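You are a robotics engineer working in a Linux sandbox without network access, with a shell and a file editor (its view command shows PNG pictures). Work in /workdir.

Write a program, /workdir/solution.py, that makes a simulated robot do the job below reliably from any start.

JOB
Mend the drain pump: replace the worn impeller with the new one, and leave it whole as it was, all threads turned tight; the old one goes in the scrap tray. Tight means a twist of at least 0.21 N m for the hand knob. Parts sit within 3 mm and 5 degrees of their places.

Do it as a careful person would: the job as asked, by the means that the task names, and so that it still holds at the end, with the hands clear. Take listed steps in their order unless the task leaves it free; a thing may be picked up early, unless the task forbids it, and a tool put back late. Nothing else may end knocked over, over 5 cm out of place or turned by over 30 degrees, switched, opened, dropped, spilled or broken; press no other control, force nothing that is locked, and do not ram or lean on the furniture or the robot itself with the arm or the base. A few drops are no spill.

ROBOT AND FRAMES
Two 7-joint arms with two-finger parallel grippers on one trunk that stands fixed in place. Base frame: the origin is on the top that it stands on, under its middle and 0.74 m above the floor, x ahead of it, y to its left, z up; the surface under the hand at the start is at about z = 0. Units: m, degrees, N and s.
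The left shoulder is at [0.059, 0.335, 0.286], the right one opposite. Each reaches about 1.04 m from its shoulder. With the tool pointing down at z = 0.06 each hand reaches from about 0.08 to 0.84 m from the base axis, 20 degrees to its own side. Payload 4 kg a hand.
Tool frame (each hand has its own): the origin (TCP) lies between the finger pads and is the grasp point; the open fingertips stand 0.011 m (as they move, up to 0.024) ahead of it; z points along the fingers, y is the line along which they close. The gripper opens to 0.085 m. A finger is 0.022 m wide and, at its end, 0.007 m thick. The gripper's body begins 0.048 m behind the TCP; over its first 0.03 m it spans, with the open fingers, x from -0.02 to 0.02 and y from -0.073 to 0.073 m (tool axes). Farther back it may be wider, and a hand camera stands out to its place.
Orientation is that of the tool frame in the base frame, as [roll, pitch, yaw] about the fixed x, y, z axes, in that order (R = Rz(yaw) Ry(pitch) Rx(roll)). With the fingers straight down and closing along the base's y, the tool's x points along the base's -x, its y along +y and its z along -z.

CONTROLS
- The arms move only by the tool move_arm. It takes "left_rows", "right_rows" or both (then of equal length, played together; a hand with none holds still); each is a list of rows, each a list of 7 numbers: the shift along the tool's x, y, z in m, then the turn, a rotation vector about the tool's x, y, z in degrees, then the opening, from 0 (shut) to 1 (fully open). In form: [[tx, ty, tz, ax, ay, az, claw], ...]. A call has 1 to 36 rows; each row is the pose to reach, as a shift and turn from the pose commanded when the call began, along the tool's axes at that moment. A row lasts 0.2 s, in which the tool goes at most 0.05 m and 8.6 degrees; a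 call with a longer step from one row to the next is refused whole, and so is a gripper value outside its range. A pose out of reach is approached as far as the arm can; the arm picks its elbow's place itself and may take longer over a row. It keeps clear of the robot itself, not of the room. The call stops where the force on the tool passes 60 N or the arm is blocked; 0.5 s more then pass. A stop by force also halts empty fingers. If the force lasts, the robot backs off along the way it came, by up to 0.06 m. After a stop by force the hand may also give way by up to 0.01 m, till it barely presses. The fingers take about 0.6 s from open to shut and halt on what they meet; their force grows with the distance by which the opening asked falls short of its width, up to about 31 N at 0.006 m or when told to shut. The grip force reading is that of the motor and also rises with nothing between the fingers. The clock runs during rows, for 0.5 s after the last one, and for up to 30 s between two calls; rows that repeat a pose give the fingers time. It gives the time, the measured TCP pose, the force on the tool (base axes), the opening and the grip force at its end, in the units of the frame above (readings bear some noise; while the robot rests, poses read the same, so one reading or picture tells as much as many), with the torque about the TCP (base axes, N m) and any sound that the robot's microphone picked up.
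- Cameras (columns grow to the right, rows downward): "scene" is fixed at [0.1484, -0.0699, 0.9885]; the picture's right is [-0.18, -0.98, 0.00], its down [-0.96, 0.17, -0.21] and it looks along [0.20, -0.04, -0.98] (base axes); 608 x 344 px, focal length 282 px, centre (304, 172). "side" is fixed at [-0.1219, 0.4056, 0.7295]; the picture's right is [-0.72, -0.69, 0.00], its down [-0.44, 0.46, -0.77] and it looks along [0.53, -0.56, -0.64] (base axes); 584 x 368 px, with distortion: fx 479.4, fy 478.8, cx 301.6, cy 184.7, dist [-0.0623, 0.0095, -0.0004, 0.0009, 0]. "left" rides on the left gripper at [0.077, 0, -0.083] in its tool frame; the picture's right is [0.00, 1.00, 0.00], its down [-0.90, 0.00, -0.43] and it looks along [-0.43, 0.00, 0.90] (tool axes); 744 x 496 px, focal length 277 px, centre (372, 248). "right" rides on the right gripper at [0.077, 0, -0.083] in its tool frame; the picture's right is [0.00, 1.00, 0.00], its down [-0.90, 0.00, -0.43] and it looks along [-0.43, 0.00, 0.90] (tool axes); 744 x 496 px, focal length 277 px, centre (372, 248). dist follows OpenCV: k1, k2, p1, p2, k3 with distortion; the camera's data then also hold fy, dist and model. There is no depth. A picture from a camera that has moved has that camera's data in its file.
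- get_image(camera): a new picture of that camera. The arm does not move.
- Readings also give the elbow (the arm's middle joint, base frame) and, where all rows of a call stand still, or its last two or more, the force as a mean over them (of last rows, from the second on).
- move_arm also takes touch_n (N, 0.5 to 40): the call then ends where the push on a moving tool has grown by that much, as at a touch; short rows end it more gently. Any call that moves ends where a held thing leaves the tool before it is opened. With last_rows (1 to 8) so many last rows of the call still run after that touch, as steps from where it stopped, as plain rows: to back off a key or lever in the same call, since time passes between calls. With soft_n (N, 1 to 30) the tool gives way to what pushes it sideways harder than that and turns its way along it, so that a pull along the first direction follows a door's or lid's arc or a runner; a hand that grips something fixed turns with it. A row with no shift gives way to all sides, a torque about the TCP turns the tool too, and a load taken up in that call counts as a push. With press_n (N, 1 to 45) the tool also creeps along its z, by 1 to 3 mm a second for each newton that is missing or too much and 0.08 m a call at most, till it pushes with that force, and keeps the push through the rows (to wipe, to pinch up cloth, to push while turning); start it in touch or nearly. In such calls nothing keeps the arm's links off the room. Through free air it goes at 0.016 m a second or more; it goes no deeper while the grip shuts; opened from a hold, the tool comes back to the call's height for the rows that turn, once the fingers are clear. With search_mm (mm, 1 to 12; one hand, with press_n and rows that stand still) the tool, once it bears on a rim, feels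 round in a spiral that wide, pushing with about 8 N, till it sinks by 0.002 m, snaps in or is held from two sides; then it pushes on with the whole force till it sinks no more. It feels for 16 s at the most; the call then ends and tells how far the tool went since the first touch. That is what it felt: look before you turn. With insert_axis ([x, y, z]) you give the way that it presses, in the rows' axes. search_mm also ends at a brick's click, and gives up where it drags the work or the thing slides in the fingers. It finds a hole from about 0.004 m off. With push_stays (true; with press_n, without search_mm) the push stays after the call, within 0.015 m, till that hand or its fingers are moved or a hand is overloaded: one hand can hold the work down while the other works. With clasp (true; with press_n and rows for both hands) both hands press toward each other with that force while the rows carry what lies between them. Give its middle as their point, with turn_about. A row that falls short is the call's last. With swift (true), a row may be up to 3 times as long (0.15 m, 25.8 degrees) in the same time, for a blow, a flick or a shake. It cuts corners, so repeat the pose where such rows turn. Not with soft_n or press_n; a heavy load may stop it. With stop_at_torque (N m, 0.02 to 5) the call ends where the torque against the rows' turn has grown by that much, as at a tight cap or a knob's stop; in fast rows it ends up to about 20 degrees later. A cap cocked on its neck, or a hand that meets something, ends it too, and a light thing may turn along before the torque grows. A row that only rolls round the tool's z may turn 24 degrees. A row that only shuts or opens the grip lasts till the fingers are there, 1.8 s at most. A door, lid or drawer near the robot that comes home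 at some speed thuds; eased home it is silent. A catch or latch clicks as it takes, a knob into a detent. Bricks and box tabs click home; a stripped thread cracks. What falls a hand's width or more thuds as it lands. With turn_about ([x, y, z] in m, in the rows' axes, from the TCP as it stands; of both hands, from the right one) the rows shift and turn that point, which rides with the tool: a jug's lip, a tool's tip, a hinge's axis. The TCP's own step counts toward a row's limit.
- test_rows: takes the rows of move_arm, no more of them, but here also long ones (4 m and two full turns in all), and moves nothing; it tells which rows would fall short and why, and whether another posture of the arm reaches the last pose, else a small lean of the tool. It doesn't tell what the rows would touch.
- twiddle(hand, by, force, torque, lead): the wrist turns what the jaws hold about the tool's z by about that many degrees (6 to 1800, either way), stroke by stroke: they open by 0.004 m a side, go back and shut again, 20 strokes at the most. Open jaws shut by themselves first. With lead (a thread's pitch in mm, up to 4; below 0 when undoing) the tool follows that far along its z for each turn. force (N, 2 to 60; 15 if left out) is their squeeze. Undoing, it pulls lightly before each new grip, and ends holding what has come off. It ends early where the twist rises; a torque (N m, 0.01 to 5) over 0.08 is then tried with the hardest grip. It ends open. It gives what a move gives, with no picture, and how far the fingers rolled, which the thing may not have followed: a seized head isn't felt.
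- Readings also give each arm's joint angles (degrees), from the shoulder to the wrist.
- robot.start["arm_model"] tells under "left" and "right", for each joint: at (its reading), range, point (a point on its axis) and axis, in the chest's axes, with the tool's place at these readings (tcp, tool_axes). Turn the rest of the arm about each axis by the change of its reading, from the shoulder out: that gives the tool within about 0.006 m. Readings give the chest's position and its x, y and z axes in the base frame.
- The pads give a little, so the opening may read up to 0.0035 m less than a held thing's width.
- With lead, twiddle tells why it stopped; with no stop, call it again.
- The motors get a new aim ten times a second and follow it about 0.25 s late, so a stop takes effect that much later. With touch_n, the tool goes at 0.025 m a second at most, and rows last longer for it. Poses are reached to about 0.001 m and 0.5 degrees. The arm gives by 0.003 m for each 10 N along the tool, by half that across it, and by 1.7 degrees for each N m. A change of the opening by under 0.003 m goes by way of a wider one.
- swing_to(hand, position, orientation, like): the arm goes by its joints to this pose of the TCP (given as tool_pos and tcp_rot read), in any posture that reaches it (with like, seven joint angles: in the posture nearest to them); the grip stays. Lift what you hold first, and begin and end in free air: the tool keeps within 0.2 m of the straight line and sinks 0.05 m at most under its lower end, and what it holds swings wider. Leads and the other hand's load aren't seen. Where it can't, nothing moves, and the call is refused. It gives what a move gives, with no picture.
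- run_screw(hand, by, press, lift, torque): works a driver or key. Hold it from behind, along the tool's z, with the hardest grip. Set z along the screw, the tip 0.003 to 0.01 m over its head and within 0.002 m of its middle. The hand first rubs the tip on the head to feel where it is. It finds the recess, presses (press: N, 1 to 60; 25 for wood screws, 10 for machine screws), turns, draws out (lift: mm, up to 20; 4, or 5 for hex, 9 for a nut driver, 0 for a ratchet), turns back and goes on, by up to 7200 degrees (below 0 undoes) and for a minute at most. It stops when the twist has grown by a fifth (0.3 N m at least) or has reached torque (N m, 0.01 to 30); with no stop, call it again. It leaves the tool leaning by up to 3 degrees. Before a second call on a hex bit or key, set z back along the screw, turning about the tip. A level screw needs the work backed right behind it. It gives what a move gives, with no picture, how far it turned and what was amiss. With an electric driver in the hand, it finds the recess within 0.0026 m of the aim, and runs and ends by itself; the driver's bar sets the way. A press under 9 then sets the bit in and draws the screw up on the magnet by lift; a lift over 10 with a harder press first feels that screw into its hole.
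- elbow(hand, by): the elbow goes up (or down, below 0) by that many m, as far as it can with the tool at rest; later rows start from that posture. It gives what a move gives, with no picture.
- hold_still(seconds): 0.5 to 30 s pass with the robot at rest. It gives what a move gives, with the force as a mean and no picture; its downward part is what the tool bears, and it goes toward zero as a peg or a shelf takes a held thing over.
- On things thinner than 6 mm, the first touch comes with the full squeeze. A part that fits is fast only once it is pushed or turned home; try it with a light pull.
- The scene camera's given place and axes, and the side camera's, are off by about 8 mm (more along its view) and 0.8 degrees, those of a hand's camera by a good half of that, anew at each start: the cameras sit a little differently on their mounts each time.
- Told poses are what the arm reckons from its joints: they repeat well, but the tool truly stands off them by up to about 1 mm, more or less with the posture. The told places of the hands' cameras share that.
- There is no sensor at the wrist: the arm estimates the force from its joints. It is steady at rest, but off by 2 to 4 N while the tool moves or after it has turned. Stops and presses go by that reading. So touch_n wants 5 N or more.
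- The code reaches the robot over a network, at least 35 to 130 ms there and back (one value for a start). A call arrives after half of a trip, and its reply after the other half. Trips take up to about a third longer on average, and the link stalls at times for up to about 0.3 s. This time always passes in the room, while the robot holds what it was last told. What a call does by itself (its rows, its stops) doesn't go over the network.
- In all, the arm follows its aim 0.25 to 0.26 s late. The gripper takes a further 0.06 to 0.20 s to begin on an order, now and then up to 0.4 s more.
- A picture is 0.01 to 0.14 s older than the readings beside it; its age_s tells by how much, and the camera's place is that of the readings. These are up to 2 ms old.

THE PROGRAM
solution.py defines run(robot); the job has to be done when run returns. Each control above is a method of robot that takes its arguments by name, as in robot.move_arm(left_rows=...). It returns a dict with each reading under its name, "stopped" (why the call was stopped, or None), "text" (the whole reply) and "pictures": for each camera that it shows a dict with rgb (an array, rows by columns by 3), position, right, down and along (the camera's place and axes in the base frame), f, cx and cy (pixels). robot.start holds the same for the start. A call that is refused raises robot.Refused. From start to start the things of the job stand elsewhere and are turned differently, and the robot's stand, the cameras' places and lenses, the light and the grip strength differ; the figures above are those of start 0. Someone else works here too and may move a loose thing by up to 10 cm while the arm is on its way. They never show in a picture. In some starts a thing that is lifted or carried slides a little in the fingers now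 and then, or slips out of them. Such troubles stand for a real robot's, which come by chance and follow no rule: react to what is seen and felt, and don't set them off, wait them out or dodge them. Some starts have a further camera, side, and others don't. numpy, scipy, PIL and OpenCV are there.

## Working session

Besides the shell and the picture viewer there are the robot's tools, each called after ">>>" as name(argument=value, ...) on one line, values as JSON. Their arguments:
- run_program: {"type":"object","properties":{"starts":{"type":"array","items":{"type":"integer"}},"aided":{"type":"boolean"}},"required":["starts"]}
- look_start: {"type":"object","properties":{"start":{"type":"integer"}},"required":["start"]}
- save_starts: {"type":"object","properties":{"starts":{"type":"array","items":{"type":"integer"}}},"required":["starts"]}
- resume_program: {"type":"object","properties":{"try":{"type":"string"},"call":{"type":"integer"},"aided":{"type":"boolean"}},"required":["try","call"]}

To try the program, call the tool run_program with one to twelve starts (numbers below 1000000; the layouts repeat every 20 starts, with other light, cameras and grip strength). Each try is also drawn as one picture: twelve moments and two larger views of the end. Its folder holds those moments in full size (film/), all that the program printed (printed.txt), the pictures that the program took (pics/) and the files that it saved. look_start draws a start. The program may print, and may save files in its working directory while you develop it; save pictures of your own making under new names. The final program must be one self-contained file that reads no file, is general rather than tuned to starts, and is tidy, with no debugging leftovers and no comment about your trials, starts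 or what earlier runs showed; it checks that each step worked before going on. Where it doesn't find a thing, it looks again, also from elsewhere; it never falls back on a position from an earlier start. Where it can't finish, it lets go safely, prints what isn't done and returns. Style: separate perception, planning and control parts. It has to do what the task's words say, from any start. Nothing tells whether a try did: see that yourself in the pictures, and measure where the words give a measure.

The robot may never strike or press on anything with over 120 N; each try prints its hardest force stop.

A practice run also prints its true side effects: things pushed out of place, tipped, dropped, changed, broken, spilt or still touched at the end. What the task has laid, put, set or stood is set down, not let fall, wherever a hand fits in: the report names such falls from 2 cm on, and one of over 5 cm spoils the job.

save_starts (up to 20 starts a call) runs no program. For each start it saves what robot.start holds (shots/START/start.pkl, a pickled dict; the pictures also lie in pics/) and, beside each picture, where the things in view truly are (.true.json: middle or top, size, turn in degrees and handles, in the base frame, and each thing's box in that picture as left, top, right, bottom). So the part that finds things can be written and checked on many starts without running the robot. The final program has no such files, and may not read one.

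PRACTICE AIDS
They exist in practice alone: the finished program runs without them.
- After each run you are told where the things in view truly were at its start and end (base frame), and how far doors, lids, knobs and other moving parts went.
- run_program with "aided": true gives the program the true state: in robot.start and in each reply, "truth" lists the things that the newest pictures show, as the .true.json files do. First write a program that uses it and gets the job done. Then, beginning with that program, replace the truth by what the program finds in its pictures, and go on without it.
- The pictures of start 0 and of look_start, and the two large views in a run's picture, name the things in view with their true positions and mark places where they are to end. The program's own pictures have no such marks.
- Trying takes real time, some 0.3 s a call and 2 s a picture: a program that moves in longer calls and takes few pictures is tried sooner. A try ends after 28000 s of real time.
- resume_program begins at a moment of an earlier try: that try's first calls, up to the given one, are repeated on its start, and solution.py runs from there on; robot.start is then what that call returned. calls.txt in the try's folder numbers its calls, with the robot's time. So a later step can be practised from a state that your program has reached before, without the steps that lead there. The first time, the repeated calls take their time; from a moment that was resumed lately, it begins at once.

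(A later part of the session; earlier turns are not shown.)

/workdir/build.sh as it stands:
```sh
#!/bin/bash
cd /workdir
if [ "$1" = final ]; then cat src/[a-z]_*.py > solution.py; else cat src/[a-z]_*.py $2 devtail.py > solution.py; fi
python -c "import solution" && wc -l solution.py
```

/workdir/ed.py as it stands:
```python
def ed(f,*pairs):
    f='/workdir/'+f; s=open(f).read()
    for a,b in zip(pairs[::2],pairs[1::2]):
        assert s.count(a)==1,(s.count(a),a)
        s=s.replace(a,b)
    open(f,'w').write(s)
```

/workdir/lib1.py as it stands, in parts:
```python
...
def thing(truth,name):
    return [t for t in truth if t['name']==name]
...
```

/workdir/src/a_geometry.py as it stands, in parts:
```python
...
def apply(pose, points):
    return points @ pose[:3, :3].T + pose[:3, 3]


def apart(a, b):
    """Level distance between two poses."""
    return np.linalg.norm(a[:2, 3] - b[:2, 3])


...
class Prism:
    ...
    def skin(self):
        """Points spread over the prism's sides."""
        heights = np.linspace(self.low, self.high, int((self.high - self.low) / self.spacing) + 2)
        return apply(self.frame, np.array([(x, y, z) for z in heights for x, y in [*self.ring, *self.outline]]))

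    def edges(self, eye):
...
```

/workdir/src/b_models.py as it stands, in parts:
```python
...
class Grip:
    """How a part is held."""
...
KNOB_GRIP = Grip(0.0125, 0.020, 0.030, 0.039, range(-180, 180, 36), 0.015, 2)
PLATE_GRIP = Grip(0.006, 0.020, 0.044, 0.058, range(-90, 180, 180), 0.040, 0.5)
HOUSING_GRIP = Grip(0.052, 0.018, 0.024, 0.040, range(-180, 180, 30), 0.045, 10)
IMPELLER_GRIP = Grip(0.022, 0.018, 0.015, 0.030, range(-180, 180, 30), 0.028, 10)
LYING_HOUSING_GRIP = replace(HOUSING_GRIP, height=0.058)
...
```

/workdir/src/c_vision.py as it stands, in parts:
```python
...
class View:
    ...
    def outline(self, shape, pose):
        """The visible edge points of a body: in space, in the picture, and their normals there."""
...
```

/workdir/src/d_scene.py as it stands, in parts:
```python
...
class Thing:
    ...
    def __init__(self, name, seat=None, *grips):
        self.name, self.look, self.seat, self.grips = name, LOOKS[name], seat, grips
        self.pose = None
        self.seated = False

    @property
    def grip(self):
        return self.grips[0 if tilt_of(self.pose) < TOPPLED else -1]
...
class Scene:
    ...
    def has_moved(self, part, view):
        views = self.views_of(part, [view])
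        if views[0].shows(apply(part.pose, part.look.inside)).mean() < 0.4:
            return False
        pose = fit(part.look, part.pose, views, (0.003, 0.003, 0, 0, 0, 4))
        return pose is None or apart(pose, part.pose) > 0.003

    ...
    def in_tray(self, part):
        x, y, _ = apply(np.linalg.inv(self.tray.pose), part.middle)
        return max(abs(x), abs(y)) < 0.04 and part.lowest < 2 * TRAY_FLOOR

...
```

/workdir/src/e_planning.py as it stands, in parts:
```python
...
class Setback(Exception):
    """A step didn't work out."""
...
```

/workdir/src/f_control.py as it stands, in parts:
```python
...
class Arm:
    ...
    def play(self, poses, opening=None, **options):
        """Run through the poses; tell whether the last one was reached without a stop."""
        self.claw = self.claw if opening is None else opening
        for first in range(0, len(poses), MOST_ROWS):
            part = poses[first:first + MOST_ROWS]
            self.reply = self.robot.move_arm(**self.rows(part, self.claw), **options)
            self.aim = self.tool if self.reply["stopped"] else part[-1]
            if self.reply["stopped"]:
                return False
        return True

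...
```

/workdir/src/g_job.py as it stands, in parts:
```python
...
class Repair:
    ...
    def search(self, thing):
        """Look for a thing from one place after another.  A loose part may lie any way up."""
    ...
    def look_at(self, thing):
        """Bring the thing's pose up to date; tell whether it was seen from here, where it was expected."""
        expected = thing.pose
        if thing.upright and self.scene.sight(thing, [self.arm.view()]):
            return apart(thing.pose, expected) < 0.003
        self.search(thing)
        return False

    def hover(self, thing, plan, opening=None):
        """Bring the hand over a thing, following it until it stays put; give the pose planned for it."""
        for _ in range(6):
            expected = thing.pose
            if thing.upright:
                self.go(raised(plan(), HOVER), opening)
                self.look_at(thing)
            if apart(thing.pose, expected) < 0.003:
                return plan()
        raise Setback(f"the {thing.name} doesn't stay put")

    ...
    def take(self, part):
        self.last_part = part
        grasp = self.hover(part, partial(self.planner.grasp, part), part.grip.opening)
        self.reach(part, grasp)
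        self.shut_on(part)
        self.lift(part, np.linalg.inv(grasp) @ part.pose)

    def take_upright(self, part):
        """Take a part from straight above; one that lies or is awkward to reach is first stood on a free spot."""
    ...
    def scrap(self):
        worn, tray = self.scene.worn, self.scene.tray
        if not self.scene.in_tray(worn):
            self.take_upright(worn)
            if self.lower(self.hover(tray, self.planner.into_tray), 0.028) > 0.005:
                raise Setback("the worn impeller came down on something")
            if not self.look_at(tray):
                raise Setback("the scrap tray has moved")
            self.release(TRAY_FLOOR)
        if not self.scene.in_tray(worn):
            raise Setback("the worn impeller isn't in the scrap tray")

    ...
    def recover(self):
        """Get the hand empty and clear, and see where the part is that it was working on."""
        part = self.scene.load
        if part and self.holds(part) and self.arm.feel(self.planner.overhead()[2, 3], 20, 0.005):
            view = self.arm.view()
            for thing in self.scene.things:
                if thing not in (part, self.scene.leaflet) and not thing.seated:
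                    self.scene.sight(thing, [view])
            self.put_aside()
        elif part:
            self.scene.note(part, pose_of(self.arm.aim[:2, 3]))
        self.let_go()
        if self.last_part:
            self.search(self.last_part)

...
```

```bash
cd /workdir && cat > lg.sh <<'EOF'
#!/bin/bash
# lg.sh RUN from to [pattern]
awk -v a=$2 -v b=$3 '$1+0>=a && $1+0<=b' runs/$1/log.txt | grep -E "${4:-Setback|sight|examine|choose|has_moved|==|lower|unreach|feel}" | cut -c1-170 | sed 's/  */ /g' | uniq
EOF
chmod +x lg.sh; ./lg.sh 014_start1 671 760; echo; ./lg.sh 014_start5 373 405 'sight|examine|unreach'; echo; ./lg.sh 014_start8 426 680; cat mont.py ds.py; ls runs/014_start8 runs/014_start8/pics | head -20
```

```text
 671.5 Setback: dropped on purpose
 675.2 sight hand knob False (325.0 145.9 0.0 y0.0 t0) err(-83.0 39.9 0.0 y-4) tilt 180 pic 57 1.0s
 675.2 sight_fallen hand knob False (325.0 145.9 0.0 y0.0 t0) err(-83.0 39.9 0.0 y-4) tilt 180 pic 57 5.0s
 686.0 sight hand knob False (325.0 145.9 0.0 y0.0 t0) err(-83.0 39.9 0.0 y-4) tilt 180 pic 58 1.4s
 686.0 sight_fallen hand knob False (325.0 145.9 0.0 y0.0 t0) err(-83.0 39.9 0.0 y-4) tilt 180 pic 58 2.9s
 694.3 sight hand knob False (325.0 145.9 0.0 y0.0 t0) err(-83.0 39.9 0.0 y-4) tilt 180 pic 59 0.7s
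 694.3 sight_fallen hand knob False (325.0 145.9 0.0 y0.0 t0) err(-83.0 39.9 0.0 y-4) tilt 180 pic 59 4.4s
 706.8 sight hand knob False (325.0 145.9 0.0 y0.0 t0) err(-83.0 39.9 0.0 y-4) tilt 180 pic 60 1.6s
 706.8 sight_fallen hand knob False (325.0 145.9 0.0 y0.0 t0) err(-83.0 39.9 0.0 y-4) tilt 180 pic 60 6.9s
 719.6 sight hand knob True (405.3 101.6 0.0 y3.1 t0) err(-2.7 -4.4 0.0 y-1) tilt 180 a0.73 pic 61 0.3s
 740.2 examine hand knob True (405.7 106.7 27.0 y-28.2 t173) err(-2.3 0.7 27.0 y-32) tilt 180 a0.65 pic 64 14.4s
 740.2 == start hand knob 1 on its stud
 740.2 choose None pic 64 0.0s
 740.2 choose None pic 64 0.1s
 740.2 choose None pic 64 0.2s
 740.2 choose (405.1 107.4 34.5 y7.7 t173) pic 64 0.2s
 758.7 feel 7 [405.5 107.2 52. ] [-174.8, 3.2, -171.5] F [0.6, -0.2, 1.7] op 0.0394 q7 101.7 stopped in row 6 (right hand): the force on the tool changed by as muc
 758.7 Setback: the fingers met something on the way to the hand knob

 377.4 sight clamp plate True (248.0 15.3 0.0 y17.2 t0) err(-1.0 -5.7 0.0 y0) tilt 38 a0.51 pic 15 0.7s
 404.9 examine clamp plate True (245.2 19.5 17.2 y14.5 t175) err(-3.8 -1.5 17.2 y-2) tilt 38 a0.43 pic 18 42.3s

 426.6 Setback: dropped on purpose
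 430.2 sight worn impeller False (342.9 77.1 0.0 y0.0 t0) err(-55.1 -66.9 4.0 y-36) tilt 82 pic 23 0.3s
 430.2 sight_fallen worn impeller True (373.0 -85.7 20.9 y-46.9 t121) err(-25.0 -229.7 24.9 y7) tilt 82 a0.51 pic 23 22.6s
 478.9 examine worn impeller False (373.0 -85.7 20.9 y-46.9 t121) err(-25.0 -229.7 24.9 y7) tilt 82 pic 26 13.3s
 496.3 sight worn impeller False (373.0 -85.7 20.9 y-46.9 t121) err(-25.0 -229.7 24.9 y7) tilt 82 pic 27 1.6s
 496.3 sight_fallen worn impeller True (342.1 87.4 124.8 y21.0 t121) err(-55.9 -56.6 128.8 y-15) tilt 82 a0.45 pic 27 19.7s
 540.3 examine worn impeller False (342.1 87.4 124.8 y21.0 t121) err(-55.9 -56.6 128.8 y-15) tilt 82 pic 30 35.8s
 573.6 sight worn impeller False (342.1 87.4 124.8 y21.0 t121) err(-55.9 -56.6 128.8 y-15) tilt 82 pic 31 1.4s
 573.6 sight_fallen worn impeller False (342.1 87.4 124.8 y21.0 t121) err(-55.9 -56.6 128.8 y-15) tilt 82 pic 31 17.5s
 599.8 sight worn impeller False (342.1 87.4 124.8 y21.0 t121) err(-55.9 -56.6 128.8 y-15) tilt 82 pic 32 1.4s
 599.8 sight_fallen worn impeller True (393.6 129.7 23.8 y-172.5 t121) err(-4.4 -14.3 27.8 y-28) tilt 82 a0.52 pic 32 18.0s
 639.8 examine worn impeller False (393.6 129.7 23.8 y-172.5 t121) err(-4.4 -14.3 27.8 y-28) tilt 82 pic 35 27.2s
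 675.2 sight worn impeller False (393.6 129.7 23.8 y-172.5 t121) err(-4.4 -14.3 27.8 y-28) tilt 82 pic 36 4.2s
 675.2 sight_fallen worn impeller False (393.6 129.7 23.8 y-172.5 t121) err(-4.4 -14.3 27.8 y-28) tilt 82 pic 36 17.4s
 675.2 Setback: the worn impeller is nowhere to be seen
import sys
from PIL import Image, ImageDraw
# usage: mont.py out cols rot crop(x0,y0,x1,y1 or -) scale files...
out,cols,rot,crop,sc=sys.argv[1:6]; fs=sys.argv[6:]
cols=int(cols); sc=float(sc); ims=[]
for f in fs:
    im=Image.open(f).convert('RGB')
    if crop!='-': im=im.crop(tuple(map(int,crop.split(','))))
    if int(rot): im=im.rotate(int(rot),expand=True)
    if sc!=1: im=im.resize((int(im.width*sc),int(im.height*sc)),Image.LANCZOS)
    ImageDraw.Draw(im).text((3,3),'/'.join(f.split('/')[-3:]),fill=(255,255,0))
    ims.append(im)
w=max(i.width for i in ims);h=max(i.height for i in ims)
W=Image.new('RGB',(w*cols,h*((len(ims)+cols-1)//cols)))
for k,i in enumerate(ims): W.paste(i,(w*(k%cols),h*(k//cols)))
W.save(out)
import pickle,glob,numpy as np,cv2
def load(run):
    d=pickle.load(open(f'/workdir/runs/{run}/data.pkl','rb'))
    fs=[f for f in sorted(glob.glob(f'/workdir/runs/{run}/pics/*t.png')) if '/000_' not in f]
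    for e,f in zip(d,fs): e['file']=f
    return d
def pic(e):
    p=dict(e['cam']); p['rgb']=cv2.imread(e['file'])[:,:,::-1].copy(); return p
RUNS=['007_start%d'%i for i in (1,4,5,6,7,8,9,10,11,12,13,27)]
R8=['008_start%d'%i for i in (0,1,2,3,4,5,8,10,13,15,17,19)]
if __name__=='__main__':
    import sys
    d=load(sys.argv[1]); print(' '.join(d[int(i)]['file'] for i in sys.argv[2:]))
runs/014_start8:
calls.txt
data.pkl
film
film.png
log.txt
pics
printed.txt
solution.py
state.pkl

runs/014_start8/pics:
000_left.json
000_left.png
000_right.json
000_right.png
000_scene.json
000_scene.png
000_side.json
000_side.png
```

```bash
cd /workdir && python mont.py v/m1.png 3 0 222,130,522,400 1.5 $(python ds.py 014_start1 62 63 64) $(python ds.py 014_start5 16 17 18) $(python ds.py 014_start8 33 34 35)
```

```text
(no output)
```

View /workdir/v/m1.png

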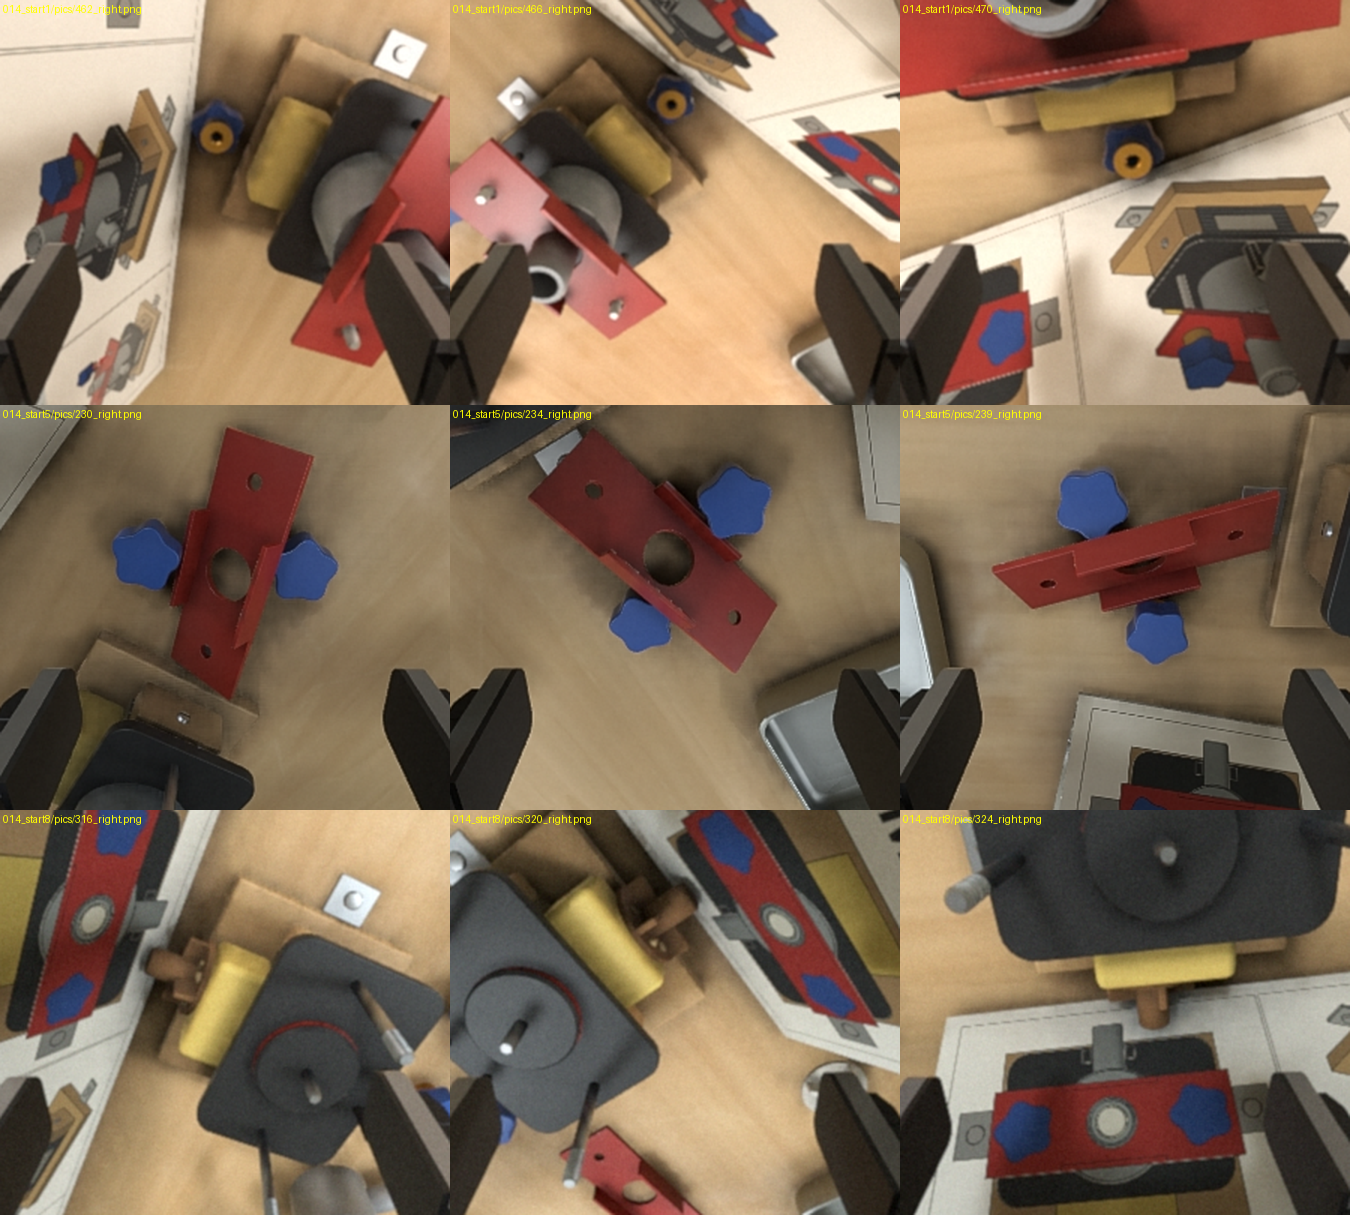

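```bash
cd /workdir && python - <<'EOF'
from ed import ed
ed('src/a_geometry.py', '''        """Points spread over the prism's sides."""
        heights = np.linspace(self.low, self.high, int((self.high - self.low) / self.spacing) + 2)
        return apply(self.frame, np.array([(x, y, z) for z in heights for x, y in [*self.ring, *self.outline]]))
''', '''        """Points spread over the prism's sides and ends."""
        heights = np.linspace(self.low, self.high, int((self.high - self.low) / self.spacing) + 2)
        middle = self.outline.mean(axis=0)
        sides = [(x, y, z) for z in heights for x, y in [*self.ring, *self.outline]]
        ends = [(x, y, z) for z in (self.low, self.high) for x, y in [middle, *(self.ring + middle) / 2]]
        return apply(self.frame, np.array(sides + ends))
''')
EOF
./build.sh
```

```text
1498 solution.py
```

>>> run_program(starts=[100,101,102,103,104,105,106,107,108,109,110,111])

```text
start 100: the program ran to its end; ended at 1055 s after 554 calls; force stops 0; side effects: none; picture: runs/015_start100/film.png
truly, at the start (base frame, m): new impeller middle [0.231, 0.039, 0.014], turned -157.0 degrees; pump housing middle [0.311, 0.0, 0.094], turned -90.0 degrees; clamp plate middle [0.325, 0.0, 0.108], turned -90.0 degrees; hand knob middle [0.325, 0.046, 0.116], turned -90.0 degrees; hand knob middle [0.325, -0.046, 0.116], turned -90.0 degrees; worn impeller middle [0.325, 0.0, 0.078], turned -90.0 degrees; bomba scrap top [0.383, -0.173, 0.004], turned 22.0 degrees; leaflet middle [0.588, -0.029, 0.133], turned -89.0 degrees; scrap tray middle [0.383, -0.173, 0.012], turned 22.0 degrees
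truly, at the end (base frame, m): new impeller middle [0.325, 0.0, 0.078], turned -179.0 degrees; pump housing middle [0.311, 0.0, 0.094], turned -91.0 degrees; clamp plate middle [0.325, 0.0, 0.108], turned -90.0 degrees; hand knob middle [0.325, 0.046, 0.116], turned 56.0 degrees; hand knob middle [0.325, -0.046, 0.116], turned 18.0 degrees; worn impeller middle [0.384, -0.172, 0.018], turned -158.0 degrees; bomba scrap top [0.383, -0.173, 0.004], turned 22.0 degrees; scrap tray middle [0.383, -0.173, 0.012], turned 22.0 degrees; leaflet middle [0.588, -0.029, 0.133], turned -89.0 degrees
 455.8 Setback: the scrap tray has moved
 588.1 Setback: the new impeller doesn't sit true
1055.2 The pump is mended.

start 101: the program ran to its end; ended at 934 s after 479 calls; force stops 0; side effects: none; picture: runs/015_start101/film.png
truly, at the start (base frame, m): new impeller middle [0.157, -0.036, 0.014], turned 21.0 degrees; pump housing middle [0.311, 0.1, 0.094], turned -90.0 degrees; clamp plate middle [0.325, 0.1, 0.108], turned -90.0 degrees; hand knob middle [0.325, 0.146, 0.116], turned -90.0 degrees; hand knob middle [0.325, 0.054, 0.116], turned -90.0 degrees; bomba scrap top [0.395, -0.19, 0.004], turned -90.0 degrees; leaflet middle [0.516, 0.133, 0.133], turned -77.0 degrees; scrap tray middle [0.395, -0.19, 0.012], turned -90.0 degrees
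truly, at the end (base frame, m): new impeller middle [0.325, 0.1, 0.078], turned 90.0 degrees; pump housing middle [0.311, 0.1, 0.094], turned -90.0 degrees; clamp plate middle [0.326, 0.1, 0.108], turned -90.0 degrees; hand knob middle [0.325, 0.146, 0.116], turned 20.0 degrees; hand knob middle [0.325, 0.054, 0.116], turned -6.0 degrees; worn impeller middle [0.397, -0.191, 0.018], turned -89.0 degrees; bomba scrap top [0.395, -0.19, 0.004], turned -90.0 degrees; scrap tray middle [0.395, -0.19, 0.012], turned -90.0 degrees; leaflet middle [0.516, 0.133, 0.133], turned -77.0 degrees
 933.9 The pump is mended.

start 102: the program ran to its end; ended at 940 s after 482 calls; force stops 0; side effects: none; picture: runs/015_start102/film.png
truly, at the start (base frame, m): new impeller middle [0.19, 0.168, 0.014], turned 56.0 degrees; pump housing middle [0.261, 0.05, 0.094], turned -90.0 degrees; clamp plate middle [0.275, 0.05, 0.108], turned -90.0 degrees; hand knob middle [0.275, 0.096, 0.116], turned -90.0 degrees; hand knob middle [0.275, 0.004, 0.116], turned -90.0 degrees; bomba scrap top [0.327, -0.159, 0.004], turned -92.0 degrees; leaflet middle [0.517, -0.029, 0.133], turned -94.0 degrees; scrap tray middle [0.327, -0.159, 0.012], turned -92.0 degrees
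truly, at the end (base frame, m): new impeller middle [0.275, 0.05, 0.078], turned 90.0 degrees; pump housing middle [0.261, 0.05, 0.094], turned -90.0 degrees; clamp plate middle [0.275, 0.05, 0.108], turned -90.0 degrees; hand knob middle [0.275, 0.096, 0.116], turned -23.0 degrees; hand knob middle [0.275, 0.004, 0.116], turned 57.0 degrees; worn impeller middle [0.327, -0.158, 0.018], turned -92.0 degrees; bomba scrap top [0.327, -0.159, 0.004], turned -91.0 degrees; scrap tray middle [0.327, -0.159, 0.012], turned -91.0 degrees; leaflet middle [0.517, -0.029, 0.133], turned -94.0 degrees
 940.0 The pump is mended.

start 103: the program ran to its end; ended at 920 s after 486 calls; force stops 0; side effects: none; picture: runs/015_start103/film.png
truly, at the start (base frame, m): new impeller middle [0.229, -0.178, 0.014], turned 99.0 degrees; pump housing middle [0.311, 0.0, 0.094], turned -90.0 degrees; clamp plate middle [0.325, 0.0, 0.108], turned -90.0 degrees; hand knob middle [0.325, 0.046, 0.116], turned -90.0 degrees; hand knob middle [0.325, -0.046, 0.116], turned -90.0 degrees; bomba scrap top [0.395, -0.29, 0.004], turned -90.0 degrees; leaflet middle [0.54, 0.045, 0.133], turned -82.0 degrees; scrap tray middle [0.395, -0.29, 0.012], turned -90.0 degrees
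truly, at the end (base frame, m): new impeller middle [0.325, 0.0, 0.078], turned 90.0 degrees; pump housing middle [0.311, 0.0, 0.094], turned -90.0 degrees; clamp plate middle [0.324, 0.0, 0.108], turned -90.0 degrees; hand knob middle [0.325, 0.046, 0.116], turned 14.0 degrees; hand knob middle [0.325, -0.046, 0.116], turned 12.0 degrees; worn impeller middle [0.395, -0.291, 0.018], turned -120.0 degrees; bomba scrap top [0.395, -0.29, 0.004], turned -90.0 degrees; leaflet middle [0.54, 0.045, 0.133], turned -82.0 degrees; scrap tray middle [0.395, -0.29, 0.012], turned -90.0 degrees
 920.4 The pump is mended.

start 104: the program ran to its end; ended at 996 s after 513 calls; force stops 0; side effects: none; picture: runs/015_start104/film.png
truly, at the start (base frame, m): new impeller middle [0.42, 0.091, 0.014], turned 167.0 degrees; pump housing middle [0.311, 0.05, 0.094], turned -90.0 degrees; clamp plate middle [0.325, 0.05, 0.108], turned -90.0 degrees; hand knob middle [0.325, 0.096, 0.116], turned -90.0 degrees; hand knob middle [0.325, 0.004, 0.116], turned -90.0 degrees; bomba scrap top [0.389, -0.093, 0.004], turned 151.0 degrees; scrap tray middle [0.389, -0.093, 0.012], turned 151.0 degrees; leaflet middle [0.602, 0.091, 0.133], turned -92.0 degrees
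truly, at the end (base frame, m): new impeller middle [0.325, 0.05, 0.078], turned -180.0 degrees; pump housing middle [0.31, 0.05, 0.094], turned -90.0 degrees; clamp plate middle [0.325, 0.05, 0.108], turned -90.0 degrees; hand knob middle [0.325, 0.096, 0.116], turned 21.0 degrees; hand knob middle [0.325, 0.004, 0.116], turned 13.0 degrees; worn impeller middle [0.389, -0.094, 0.018], turned -89.0 degrees; bomba scrap top [0.389, -0.093, 0.004], turned 151.0 degrees; scrap tray middle [0.389, -0.093, 0.012], turned 151.0 degrees; leaflet middle [0.602, 0.091, 0.133], turned -92.0 degrees
 536.9 Setback: the arm was stopped: stopped in row 1 (right hand): the held thing left the tool; the commanded pose is now the measured one
 996.4 The pump is mended.

start 105: the program ran to its end; ended at 975 s after 497 calls; force stops 0; side effects: none; picture: runs/015_start105/film.png
truly, at the start (base frame, m): new impeller middle [0.207, 0.273, 0.014], turned -177.0 degrees; pump housing middle [0.211, 0.15, 0.094], turned -90.0 degrees; clamp plate middle [0.225, 0.15, 0.108], turned -90.0 degrees; hand knob middle [0.225, 0.196, 0.116], turned -90.0 degrees; hand knob middle [0.225, 0.104, 0.116], turned -90.0 degrees; bomba scrap top [0.295, -0.14, 0.004], turned -90.0 degrees; leaflet middle [0.472, 0.176, 0.133], turned -101.0 degrees; scrap tray middle [0.295, -0.14, 0.012], turned -90.0 degrees
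truly, at the end (base frame, m): new impeller middle [0.225, 0.15, 0.078], turned -90.0 degrees; pump housing middle [0.211, 0.15, 0.094], turned -91.0 degrees; clamp plate middle [0.225, 0.15, 0.108], turned -90.0 degrees; hand knob middle [0.225, 0.196, 0.116], turned 177.0 degrees; hand knob middle [0.225, 0.104, 0.116], turned -136.0 degrees; worn impeller middle [0.295, -0.141, 0.018], turned -91.0 degrees; bomba scrap top [0.295, -0.14, 0.004], turned -90.0 degrees; scrap tray middle [0.295, -0.14, 0.012], turned -90.0 degrees; leaflet middle [0.472, 0.176, 0.133], turned -101.0 degrees
 573.7 Setback: the clamp plate has slipped out of the fingers
 974.5 The pump is mended.

start 106: the program ran to its end; ended at 926 s after 481 calls; force stops 0; side effects: none; picture: runs/015_start106/film.png
truly, at the start (base frame, m): new impeller middle [0.133, 0.067, 0.014], turned -173.0 degrees; pump housing middle [0.261, 0.15, 0.094], turned -90.0 degrees; clamp plate middle [0.275, 0.15, 0.108], turned -90.0 degrees; hand knob middle [0.275, 0.196, 0.116], turned -90.0 degrees; hand knob middle [0.275, 0.104, 0.116], turned -90.0 degrees; bomba scrap top [0.345, -0.14, 0.004], turned -90.0 degrees; leaflet middle [0.499, 0.233, 0.133], turned -72.0 degrees; scrap tray middle [0.345, -0.14, 0.012], turned -90.0 degrees
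truly, at the end (base frame, m): new impeller middle [0.275, 0.15, 0.078], turned -180.0 degrees; pump housing middle [0.261, 0.15, 0.094], turned -90.0 degrees; clamp plate middle [0.276, 0.151, 0.108], turned -90.0 degrees; hand knob middle [0.275, 0.196, 0.116], turned -81.0 degrees; hand knob middle [0.275, 0.104, 0.116], turned 145.0 degrees; worn impeller middle [0.345, -0.14, 0.018], turned -90.0 degrees; bomba scrap top [0.345, -0.14, 0.004], turned -90.0 degrees; scrap tray middle [0.345, -0.14, 0.012], turned -90.0 degrees
 925.7 The pump is mended.

start 107: the program ran to its end; ended at 923 s after 481 calls; force stops 0; side effects: none; picture: runs/015_start107/film.png
truly, at the start (base frame, m): new impeller middle [0.214, 0.09, 0.014], turned 125.0 degrees; pump housing middle [0.311, 0.1, 0.094], turned -90.0 degrees; clamp plate middle [0.325, 0.1, 0.108], turned -90.0 degrees; hand knob middle [0.325, 0.146, 0.116], turned -90.0 degrees; hand knob middle [0.325, 0.054, 0.116], turned -90.0 degrees; bomba scrap top [0.395, -0.19, 0.004], turned -90.0 degrees; leaflet middle [0.599, 0.102, 0.133], turned -94.0 degrees; scrap tray middle [0.395, -0.19, 0.012], turned -90.0 degrees
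truly, at the end (base frame, m): new impeller middle [0.325, 0.1, 0.078], turned 90.0 degrees; pump housing middle [0.311, 0.1, 0.094], turned -90.0 degrees; clamp plate middle [0.325, 0.1, 0.108], turned -90.0 degrees; hand knob middle [0.325, 0.146, 0.116], turned 20.0 degrees; hand knob middle [0.325, 0.054, 0.116], turned 52.0 degrees; worn impeller middle [0.397, -0.19, 0.018], turned -91.0 degrees; bomba scrap top [0.395, -0.19, 0.004], turned -90.0 degrees; scrap tray middle [0.395, -0.19, 0.012], turned -90.0 degrees; leaflet middle [0.599, 0.102, 0.133], turned -94.0 degrees
 923.0 The pump is mended.

start 108: the program ran to its end; ended at 914 s after 476 calls; force stops 0; side effects: none; picture: runs/015_start108/film.png
truly, at the start (base frame, m): new impeller middle [0.412, -0.019, 0.014], turned 37.0 degrees; pump housing middle [0.311, 0.15, 0.094], turned -90.0 degrees; clamp plate middle [0.325, 0.15, 0.108], turned -90.0 degrees; hand knob middle [0.325, 0.196, 0.116], turned -90.0 degrees; hand knob middle [0.325, 0.104, 0.116], turned -90.0 degrees; bomba scrap top [0.395, -0.14, 0.004], turned -90.0 degrees; scrap tray middle [0.395, -0.14, 0.012], turned -90.0 degrees; leaflet middle [0.499, 0.249, 0.133], turned -89.0 degrees
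truly, at the end (base frame, m): new impeller middle [0.325, 0.15, 0.078], turned 91.0 degrees; pump housing middle [0.31, 0.15, 0.094], turned -90.0 degrees; clamp plate middle [0.324, 0.15, 0.108], turned -90.0 degrees; hand knob middle [0.325, 0.196, 0.116], turned 26.0 degrees; hand knob middle [0.325, 0.104, 0.116], turned 71.0 degrees; worn impeller middle [0.397, -0.141, 0.018], turned -90.0 degrees; bomba scrap top [0.395, -0.14, 0.004], turned -90.0 degrees; scrap tray middle [0.395, -0.14, 0.012], turned -90.0 degrees; leaflet middle [0.499, 0.249, 0.133], turned -89.0 degrees
 914.0 The pump is mended.

start 109: the program ran to its end; ended at 946 s after 482 calls; force stops 0; side effects: none; picture: runs/015_start109/film.png
truly, at the start (base frame, m): new impeller middle [0.346, 0.003, 0.014], turned 48.0 degrees; pump housing middle [0.311, 0.15, 0.094], turned -90.0 degrees; clamp plate middle [0.325, 0.15, 0.108], turned -90.0 degrees; hand knob middle [0.325, 0.196, 0.116], turned -90.0 degrees; hand knob middle [0.325, 0.104, 0.116], turned -90.0 degrees; bomba scrap top [0.198, -0.065, 0.004], turned -162.0 degrees; leaflet middle [0.541, 0.135, 0.133], turned -86.0 degrees; scrap tray middle [0.198, -0.065, 0.012], turned -162.0 degrees
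truly, at the end (base frame, m): new impeller middle [0.325, 0.15, 0.078], turned 90.0 degrees; pump housing middle [0.311, 0.151, 0.094], turned -90.0 degrees; clamp plate middle [0.324, 0.15, 0.108], turned -90.0 degrees; hand knob middle [0.325, 0.196, 0.116], turned 26.0 degrees; hand knob middle [0.325, 0.104, 0.116], turned 50.0 degrees; worn impeller middle [0.199, -0.066, 0.018], turned -102.0 degrees; bomba scrap top [0.198, -0.065, 0.004], turned -162.0 degrees; scrap tray middle [0.198, -0.065, 0.012], turned -162.0 degrees; leaflet middle [0.541, 0.135, 0.133], turned -86.0 degrees
 945.6 The pump is mended.

start 110: the program ran to its end; ended at 946 s after 482 calls; force stops 0; side effects: none; picture: runs/015_start110/film.png
truly, at the start (base frame, m): new impeller middle [0.225, 0.03, 0.014], turned -44.0 degrees; pump housing middle [0.211, 0.15, 0.094], turned -90.0 degrees; clamp plate middle [0.225, 0.15, 0.108], turned -90.0 degrees; hand knob middle [0.225, 0.196, 0.116], turned -90.0 degrees; hand knob middle [0.225, 0.104, 0.116], turned -90.0 degrees; bomba scrap top [0.295, -0.14, 0.004], turned -90.0 degrees; leaflet middle [0.443, 0.208, 0.133], turned -80.0 degrees; scrap tray middle [0.295, -0.14, 0.012], turned -90.0 degrees
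truly, at the end (base frame, m): new impeller middle [0.225, 0.15, 0.078], turned -90.0 degrees; pump housing middle [0.211, 0.151, 0.094], turned -90.0 degrees; clamp plate middle [0.225, 0.151, 0.108], turned -90.0 degrees; hand knob middle [0.225, 0.196, 0.116], turned 142.0 degrees; hand knob middle [0.225, 0.104, 0.116], turned -151.0 degrees; worn impeller middle [0.295, -0.139, 0.018], turned -90.0 degrees; bomba scrap top [0.295, -0.14, 0.004], turned -90.0 degrees; scrap tray middle [0.295, -0.14, 0.012], turned -90.0 degrees; leaflet middle [0.443, 0.208, 0.133], turned -80.0 degrees
 946.4 The pump is mended.

start 111: the program ran to its end; ended at 920 s after 485 calls; force stops 0; side effects: none; picture: runs/015_start111/film.png
truly, at the start (base frame, m): new impeller middle [0.135, -0.05, 0.014], turned 177.0 degrees; pump housing middle [0.311, 0.1, 0.094], turned -90.0 degrees; clamp plate middle [0.325, 0.1, 0.108], turned -90.0 degrees; hand knob middle [0.325, 0.146, 0.116], turned -90.0 degrees; hand knob middle [0.325, 0.054, 0.116], turned -90.0 degrees; bomba scrap top [0.395, -0.19, 0.004], turned -90.0 degrees; leaflet middle [0.575, 0.177, 0.133], turned -81.0 degrees; scrap tray middle [0.395, -0.19, 0.012], turned -90.0 degrees
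truly, at the end (base frame, m): new impeller middle [0.325, 0.1, 0.078], turned 180.0 degrees; pump housing middle [0.311, 0.1, 0.094], turned -90.0 degrees; clamp plate middle [0.325, 0.1, 0.108], turned -90.0 degrees; hand knob middle [0.325, 0.146, 0.116], turned 24.0 degrees; hand knob middle [0.325, 0.054, 0.116], turned 21.0 degrees; worn impeller middle [0.395, -0.19, 0.018], turned -91.0 degrees; bomba scrap top [0.395, -0.19, 0.004], turned -90.0 degrees; scrap tray middle [0.395, -0.19, 0.012], turned -90.0 degrees
 919.9 The pump is mended.
```

```bash
cd /workdir && ./lg.sh 015_start100 430 470 'Setback|sight|lower|examine'; echo ...; ./lg.sh 015_start100 555 590 'Setback|sight|lower|has_moved|feel|gives'; echo; ./lg.sh 015_start104 526 575 '.' | grep -v route; echo; ./lg.sh 015_start105 555 600 '.' | grep -v route
```

```text
 431.5 sight worn impeller True (324.7 0.2 64.0 y0.0 t0) seated a0.71 pic 22 0.6s
 446.3 sight scrap tray True (382.3 -171.9 0.0 y22.4 t0) a0.81 pic 23 0.3s
 448.3 sight_load worn impeller (382.0 -172.4 44.8 y-6.6 t0) a0.69 pic 24 0.4s
 455.8 sight_load worn impeller (382.0 -171.7 3.9 y-7.6 t0) a0.70 pic 25 0.3s
 455.8 lower -0.1 pic 25 0.8s
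 455.8 sight scrap tray True (384.4 -174.1 0.0 y22.4 t0) a0.89 pic 26 0.4s
 455.8 Setback: the scrap tray has moved
 463.9 sight scrap tray True (385.8 -174.0 0.0 y22.6 t0) a0.64 pic 27 0.2s
 463.9 sight new impeller False (230.7 38.8 0.0 y113.3 t0) pic 27 2.2s
 463.9 sight pump housing True (390.4 159.1 0.0 y0.1 t0) a0.79 pic 27 1.1s
 463.9 sight clamp plate False (250.4 169.6 0.0 y-0.2 t0) pic 27 5.4s
 463.9 sight hand knob True (440.5 0.1 0.0 y36.1 t0) a0.87 pic 27 0.4s
 463.9 sight hand knob False (230.3 -49.9 0.0 y53.4 t0) pic 27 1.4s
...
 558.4 sight worn impeller True (384.0 -172.1 4.0 y22.5 t0) a0.63 pic 41 0.4s
 564.3 sight new impeller True (231.3 38.8 0.0 y113.4 t0) a0.66 pic 42 0.4s
 568.3 feel 7 [231.5 39.1 39.7] [-179.9, 0.1, 173.4] F [-2.8, -0.6, 0.6] op 0.03 q7 61.5
 568.3 has_moved new impeller False a0.65 pic 43 0.1s
 571.6 feel 7 [231.4 38.7 68.5] [-179.9, 0.1, 173.4] F [0.6, 0.8, -0.7] op 0.0148 q7 64.4
 577.2 sight_load new impeller (324.6 -0.4 101.4 y81.4 t0) a0.64 pic 44 0.2s
 583.3 feel 18 [325.2 0.3 103.8] [-180.0, 0.0, 158.6] F [-0.7, -0.2, 1.4] op 0.0148 q7 69.7 stopped in row 18 (right hand): the force on the tool changed by as mu
 584.4 gives 2 [325.3 0.3 103.8] [-180.0, 0.0, 158.6] F [-1.2, -1.3, 5.9] op 0.0148 q7 69.7
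 585.2 gives 1 [325.3 0.3 103.8] [-180.0, 0.0, 158.6] F [-0.7, -0.2, 1.9] op 0.0148 q7 69.8
 585.2 sight_load new impeller (325.0 -0.1 62.5 y99.0 t0) a0.63 pic 45 0.4s
 585.2 lower -1.5 pic 45 0.7s
 588.1 sight new impeller True (324.7 0.2 64.0 y8.4 t0) seated a0.74 pic 46 0.7s
 588.1 Setback: the new impeller doesn't sit true

 527.5 travel 6 [250.2 218.7 70.8] [179.9, 0.0, 90.3] F [1.7, -0.5, -2.1] op 0.0587 q7 6.0
 527.5 note clamp plate (250.4 220.0 0.0 y0.4 t0) 
 527.5 sight clamp plate True (250.4 220.0 0.0 y0.4 t0) a0.81 pic 38 0.4s
 527.5 choose (250.4 220.0 26.0 y-89.6 t180) pic 38 0.0s
 529.3 travel 3 [250. 219.1 56.2] [179.9, 0.0, 90.3] F [0.3, -0.7, -2.0] op 0.0587 q7 5.6
 531.2 feel 7 [250.5 218.8 25.2] [179.9, 0.0, 90.3] F [1.8, 1.6, 0.1] op 0.0585 q7 5.1
 531.2 has_moved clamp plate False a0.76 pic 39 0.1s
 533.1 grip 1 [249.7 219.1 25.4] [179.9, 0.0, 90.3] F [0.7, 0.4, -0.1] op 0.044 q7 5.0
 535.8 feel 11 [250. 219.7 66.2] [179.9, 0.0, 90.3] F [-0.4, 0.4, 0.7] op 0.0348 q7 5.9
 535.8 choose (325.1 49.8 125.8 y-89.6 t180) pic 39 0.1s
 536.9 travel 1 [249.9 219.8 66.2] [179.9, 0.0, 90.3] F [-0.4, 0.6, 0.5] op 0.0 q7 5.9 stopped in row 1 (right hand): the held thing left the tool; the commanded p
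 536.9 Setback: the arm was stopped: stopped in row 1 (right hand): the held thing left the tool; the commanded pose is now the measured one
 536.9 note clamp plate (249.9 219.8 0.0 y0.0 t0) 
 538.1 grip 1 [249.9 219.8 66.2] [179.9, 0.0, 90.3] F [0.2, 0.6, 0.6] op 0.01 q7 5.9
 539.8 travel 6 [249.8 219.2 200. ] [179.9, 0.0, 90.2] F [0.7, 0.4, 0.2] op 0.01 q7 8.8
 541.6 travel 3 [249.7 219.2 200. ] [179.9, 0.0, 90.2] F [1.2, 0.4, 0.1] op 0.0853 q7 8.8
 541.6 note clamp plate (253.4 220.9 0.0 y0.1 t0) 
 541.6 sight clamp plate True (253.4 220.9 0.0 y0.1 t0) a0.79 pic 40 0.3s
 542.8 travel 1 [249.7 219.2 200. ] [179.9, 0.0, 90.2] F [1.1, 0.4, 0.2] op 0.0853 q7 8.8
 547.0 travel 18 [253.9 220.8 199.6] [180.0, -0.1, -49.4] F [-0.7, -0.7, -0.5] op 0.0853 q7 -115.4
 548.6 travel 5 [253.4 220.7 119.9] [180.0, 0.0, -49.2] F [-0.5, -1.7, 1.0] op 0.0853 q7 -114.5
 549.9 travel 3 [253.4 220.5 200. ] [-179.9, 0.0, -49.3] F [1.0, -0.3, -1.9] op 0.0853 q7 -115.3
 553.6 travel 16 [253.8 220.7 200.3] [179.7, 0.1, 70.5] F [1.3, 0.8, -0.5] op 0.0853 q7 -8.3
 555.2 travel 5 [253.7 220.4 120.3] [179.8, 0.1, 70.5] F [-0.9, -0.5, 1.2] op 0.0853 q7 -9.6
 556.5 travel 3 [253.2 220.7 200.4] [179.8, 0.0, 70.5] F [-0.3, 0.5, -0.5] op 0.0853 q7 -8.2
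 562.7 travel 28 [254.2 220.7 199.9] [-180.0, 0.1, -169.6] F [1.2, 0.4, -1.9] op 0.0853 q7 99.2
 564.2 travel 5 [253.8 220.6 119.7] [-180.0, 0.1, -169.7] F [0.5, -2.3, 0.3] op 0.0853 q7 96.2
 564.2 note clamp plate (253.1 220.8 -0.3 y0.2 t0) 
 564.2 examine clamp plate True (253.1 220.8 0.0 y0.2 t0) a0.79 pic 43 26.1s
 564.2 == fit the clamp plate
 564.2 choose (253.1 220.8 26.0 y-89.8 t180) pic 43 0.1s

 555.3 feel 11 [ 459.9 -140.5 65.3] [179.9, 0.1, 134.9] F [-1.5, -0.2, -2.1] op 0.044 q7 107.3
 555.3 choose (224.9 149.8 125.8 y-89.9 t180) pic 39 0.5s
 557.2 travel 1 [ 459.9 -140.5 65.3] [179.9, 0.1, 134.9] F [-1.4, -0.6, -1.8] op 0.044 q7 107.3
 564.0 travel 31 [225.1 150.3 173.3] [179.9, 0.2, 90.3] F [0.2, -1.8, 0.1] op 0.044 q7 23.4
 565.2 travel 3 [224.9 149.6 177.6] [179.9, 0.1, 90.3] F [-0.2, -1.5, -1.3] op 0.044 q7 23.4
 565.2 sight_load clamp plate (224.9 149.8 143.7 y0.4 t0) a0.85 pic 40 0.2s
 566.7 travel 3 [225.2 149.5 173.4] [179.9, 0.1, 90.3] F [-0.3, -2.1, -1.8] op 0.044 q7 24.3
 569.5 feel 24 [225.1 149. 155.3] [180.0, 0.2, 90.0] F [-0.8, -0.5, 1.5] op 0.0 q7 24.1 stopped in row 11 (right hand): the held thing left the tool; the commanded
 570.5 gives 2 [225.3 149.2 154. ] [180.0, 0.1, 90.0] F [-1.1, -0.5, 2.5] op 0.0 q7 24.1
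 571.8 feel 13 [225.3 149.1 154. ] [180.0, 0.2, 90.0] F [0.3, -0.3, 0.6] op 0.0 q7 24.1 stopped in row 4 (right hand): the force on the tool changed by as much as w
 572.8 gives 2 [225.3 149.2 154. ] [180.0, 0.1, 90.0] F [-0.2, -0.7, 4.0] op 0.0 q7 24.1
 573.7 gives 1 [225.3 149.2 154.1] [180.0, 0.1, 90.0] F [0.1, 0.0, 0.4] op 0.0 q7 24.0
 573.7 Setback: the clamp plate has slipped out of the fingers
 573.7 note clamp plate (225.0 149.6 0.0 y0.0 t0) 
 575.0 grip 1 [225.4 149.2 154.4] [180.0, 0.1, 90.0] F [0.3, 0.9, 0.7] op 0.01 q7 24.0
 576.4 travel 4 [225.4 149.1 200.1] [180.0, 0.1, 90.0] F [0.4, 1.1, -0.6] op 0.01 q7 23.3
 578.2 travel 3 [225.4 149.1 199.8] [180.0, 0.1, 90.0] F [0.2, 1.5, -0.8] op 0.0851 q7 23.3
 578.2 note clamp plate (225.3 151.1 100.4 y0.6 t0) 
 578.2 sight clamp plate True (224.9 149.8 99.8 y0.6 t0) seated a0.73 pic 41 0.5s
 578.2 == fit the clamp plate
 578.2 choose (224.9 149.8 125.8 y-89.4 t180) pic 41 0.0s
 580.2 travel 3 [225.1 149.4 170.3] [180.0, 0.2, 90.5] F [1.0, 0.7, -1.9] op 0.0581 q7 23.8
 580.2 note clamp plate (225.2 150.5 99.8 y0.5 t0) 
 580.2 sight clamp plate True (224.9 149.8 99.8 y0.5 t0) seated a0.72 pic 42 0.6s
 580.2 choose (224.9 149.8 125.8 y-89.5 t180) pic 42 0.0s
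 582.3 travel 3 [225.3 149.4 155.7] [180.0, 0.2, 90.5] F [0.9, 1.8, -1.1] op 0.0581 q7 23.9
 584.3 feel 7 [225. 149.3 125.4] [180.0, 0.2, 90.5] F [1.2, -0.3, 0.4] op 0.0581 q7 24.1
 586.0 grip 1 [225. 149.4 125.8] [180.0, 0.1, 90.5] F [1.1, -0.9, 0.3] op 0.044 q7 24.1
 588.9 feel 11 [224.8 149.4 165.6] [180.0, 0.1, 90.5] F [-1.0, -0.5, -2.4] op 0.044 q7 24.3
 588.9 choose (224.9 149.8 125.8 y-89.9 t180) pic 42 0.0s
 590.2 travel 3 [224.9 149.5 177.4] [180.0, 0.1, 90.0] F [-1.2, -0.3, -1.4] op 0.044 q7 23.7
 590.2 sight_load clamp plate (224.9 149.9 150.8 y0.1 t0) a0.82 pic 43 0.2s
 591.7 travel 3 [225.2 148.4 166.9] [180.0, 0.1, 90.0] F [-1.2, -0.1, -1.2] op 0.044 q7 23.9
 597.2 feel 24 [225.2 148.7 125.8] [180.0, 0.1, 90.0] F [-0.2, 0.2, 0.9] op 0.044 q7 24.0 stopped in row 24 (right hand): the force on the tool changed by as much a
 598.3 gives 2 [225.2 148.8 125.8] [180.0, 0.1, 90.0] F [-0.3, -1.0, 4.6] op 0.044 q7 24.0
 599.1 gives 1 [225.2 148.8 125.8] [180.0, 0.1, 90.0] F [0.1, 0.1, 1.2] op 0.044 q7 24.0
 599.1 sight_load clamp plate (225.2 149.3 99.3 y0.0 t0) a0.82 pic 44 0.2s
 599.1 lower -0.5 pic 44 0.4s
 599.1 note clamp plate (225.2 149.3 99.8 y0.0 t0) 
```

```bash
cd /workdir && cat > slides.py <<'EOF'
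import glob,re,sys
NOM={'hand knob':32.5,'clamp plate':26,'pump housing':70,'worn impeller':40,'new impeller':40}
for pat in sys.argv[1:]:
  for f in sorted(glob.glob(f'runs/{pat}*/log.txt')):
    out=[];z=0
    for l in open(f):
        m=re.search(r'\d+ \[\s*(\S+)\s+(\S+)\s+(\S+?)\s*\] \[',l)
        if m: z=float(m[3])
        m=re.search(r'sight_load (\w+ \w+) \(\S+ \S+ (\S+)',l)
        if m:
            d=z-float(m[2])-NOM[m[1]]
            if abs(d)>2.2: out.append('%s@%.0f:%.1f'%(m[1].split()[1 if 'imp' not in m[1] else 0],float(l.split()[0]),d))
        if 'left the tool' in l and 'Setback' not in l: out.append('OUT@'+l.split()[0])
    print(f.split('/')[1],*out)
EOF
python slides.py 011 012 015
```

```text
011_start1
011_start3 OUT@377.0
011_start5
011_start8
012_start0
012_start10
012_start14
012_start15
012_start16 new@462:2.7
012_start17 OUT@362.9 new@474:2.5
012_start19
012_start2 plate@368:5.2 plate@376:4.5 housing@510:-2.4 knob@613:3.8 knob@619:3.7
012_start4
012_start6
012_start7
012_start9
015_start100
015_start101
015_start102
015_start103
015_start104 knob@188:4.2 knob@195:4.1 OUT@536.9 plate@612:6.1 plate@620:6.0
015_start105 plate@565:7.9 OUT@569.5 knob@630:8.5 knob@635:8.7
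015_start106
015_start107 knob@194:4.0 knob@201:3.9
015_start108 plate@369:4.9 plate@376:4.4
015_start109
015_start110
015_start111 housing@498:2.5
```

```bash
cd /workdir && python - <<'EOF'
from ed import ed
ed('src/b_models.py', "PLATE_GRIP = Grip(0.006, 0.020,", "PLATE_GRIP = Grip(0.006, 0.0175,", "IMPELLER_GRIP = Grip(0.022, 0.018,", "IMPELLER_GRIP = Grip(0.022, 0.016,")
ed('src/d_scene.py', '''        self.seated = False

    @property
    def grip''', '''        self.seated = self.fell = False

    def is_at(self, pose):
        return apart(self.pose, pose) < (0.003 if self.grips else 0.01)

    @property
    def grip''',
"return pose is None or apart(pose, part.pose) > 0.003", "return pose is None or not part.is_at(pose)")
ed('src/g_job.py', "            return apart(thing.pose, expected) < 0.003\n", "            return thing.is_at(expected)\n",
"            if apart(thing.pose, expected) < 0.003:", "            if thing.is_at(expected):",
'''        if not self.scene.in_tray(worn):
            self.take_upright(worn)''', '''        if worn.fell or not self.scene.in_tray(worn):
            self.take_upright(worn)''',
'''        self.last_part = part
        grasp''', '''        self.last_part, part.fell = part, False
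        grasp''',
'''        elif part:
''', '''        elif part:
            part.fell = True
''')
ed('src/f_control.py', '''            if self.reply["stopped"]:
                return False
''', '''            if "left the tool" in (self.reply["stopped"] or ""):
                raise Setback("the part has slipped out of the fingers")
            if self.reply["stopped"]:
                return False
''')
EOF
./build.sh dev e9.py
```

```text
1531 solution.py
```

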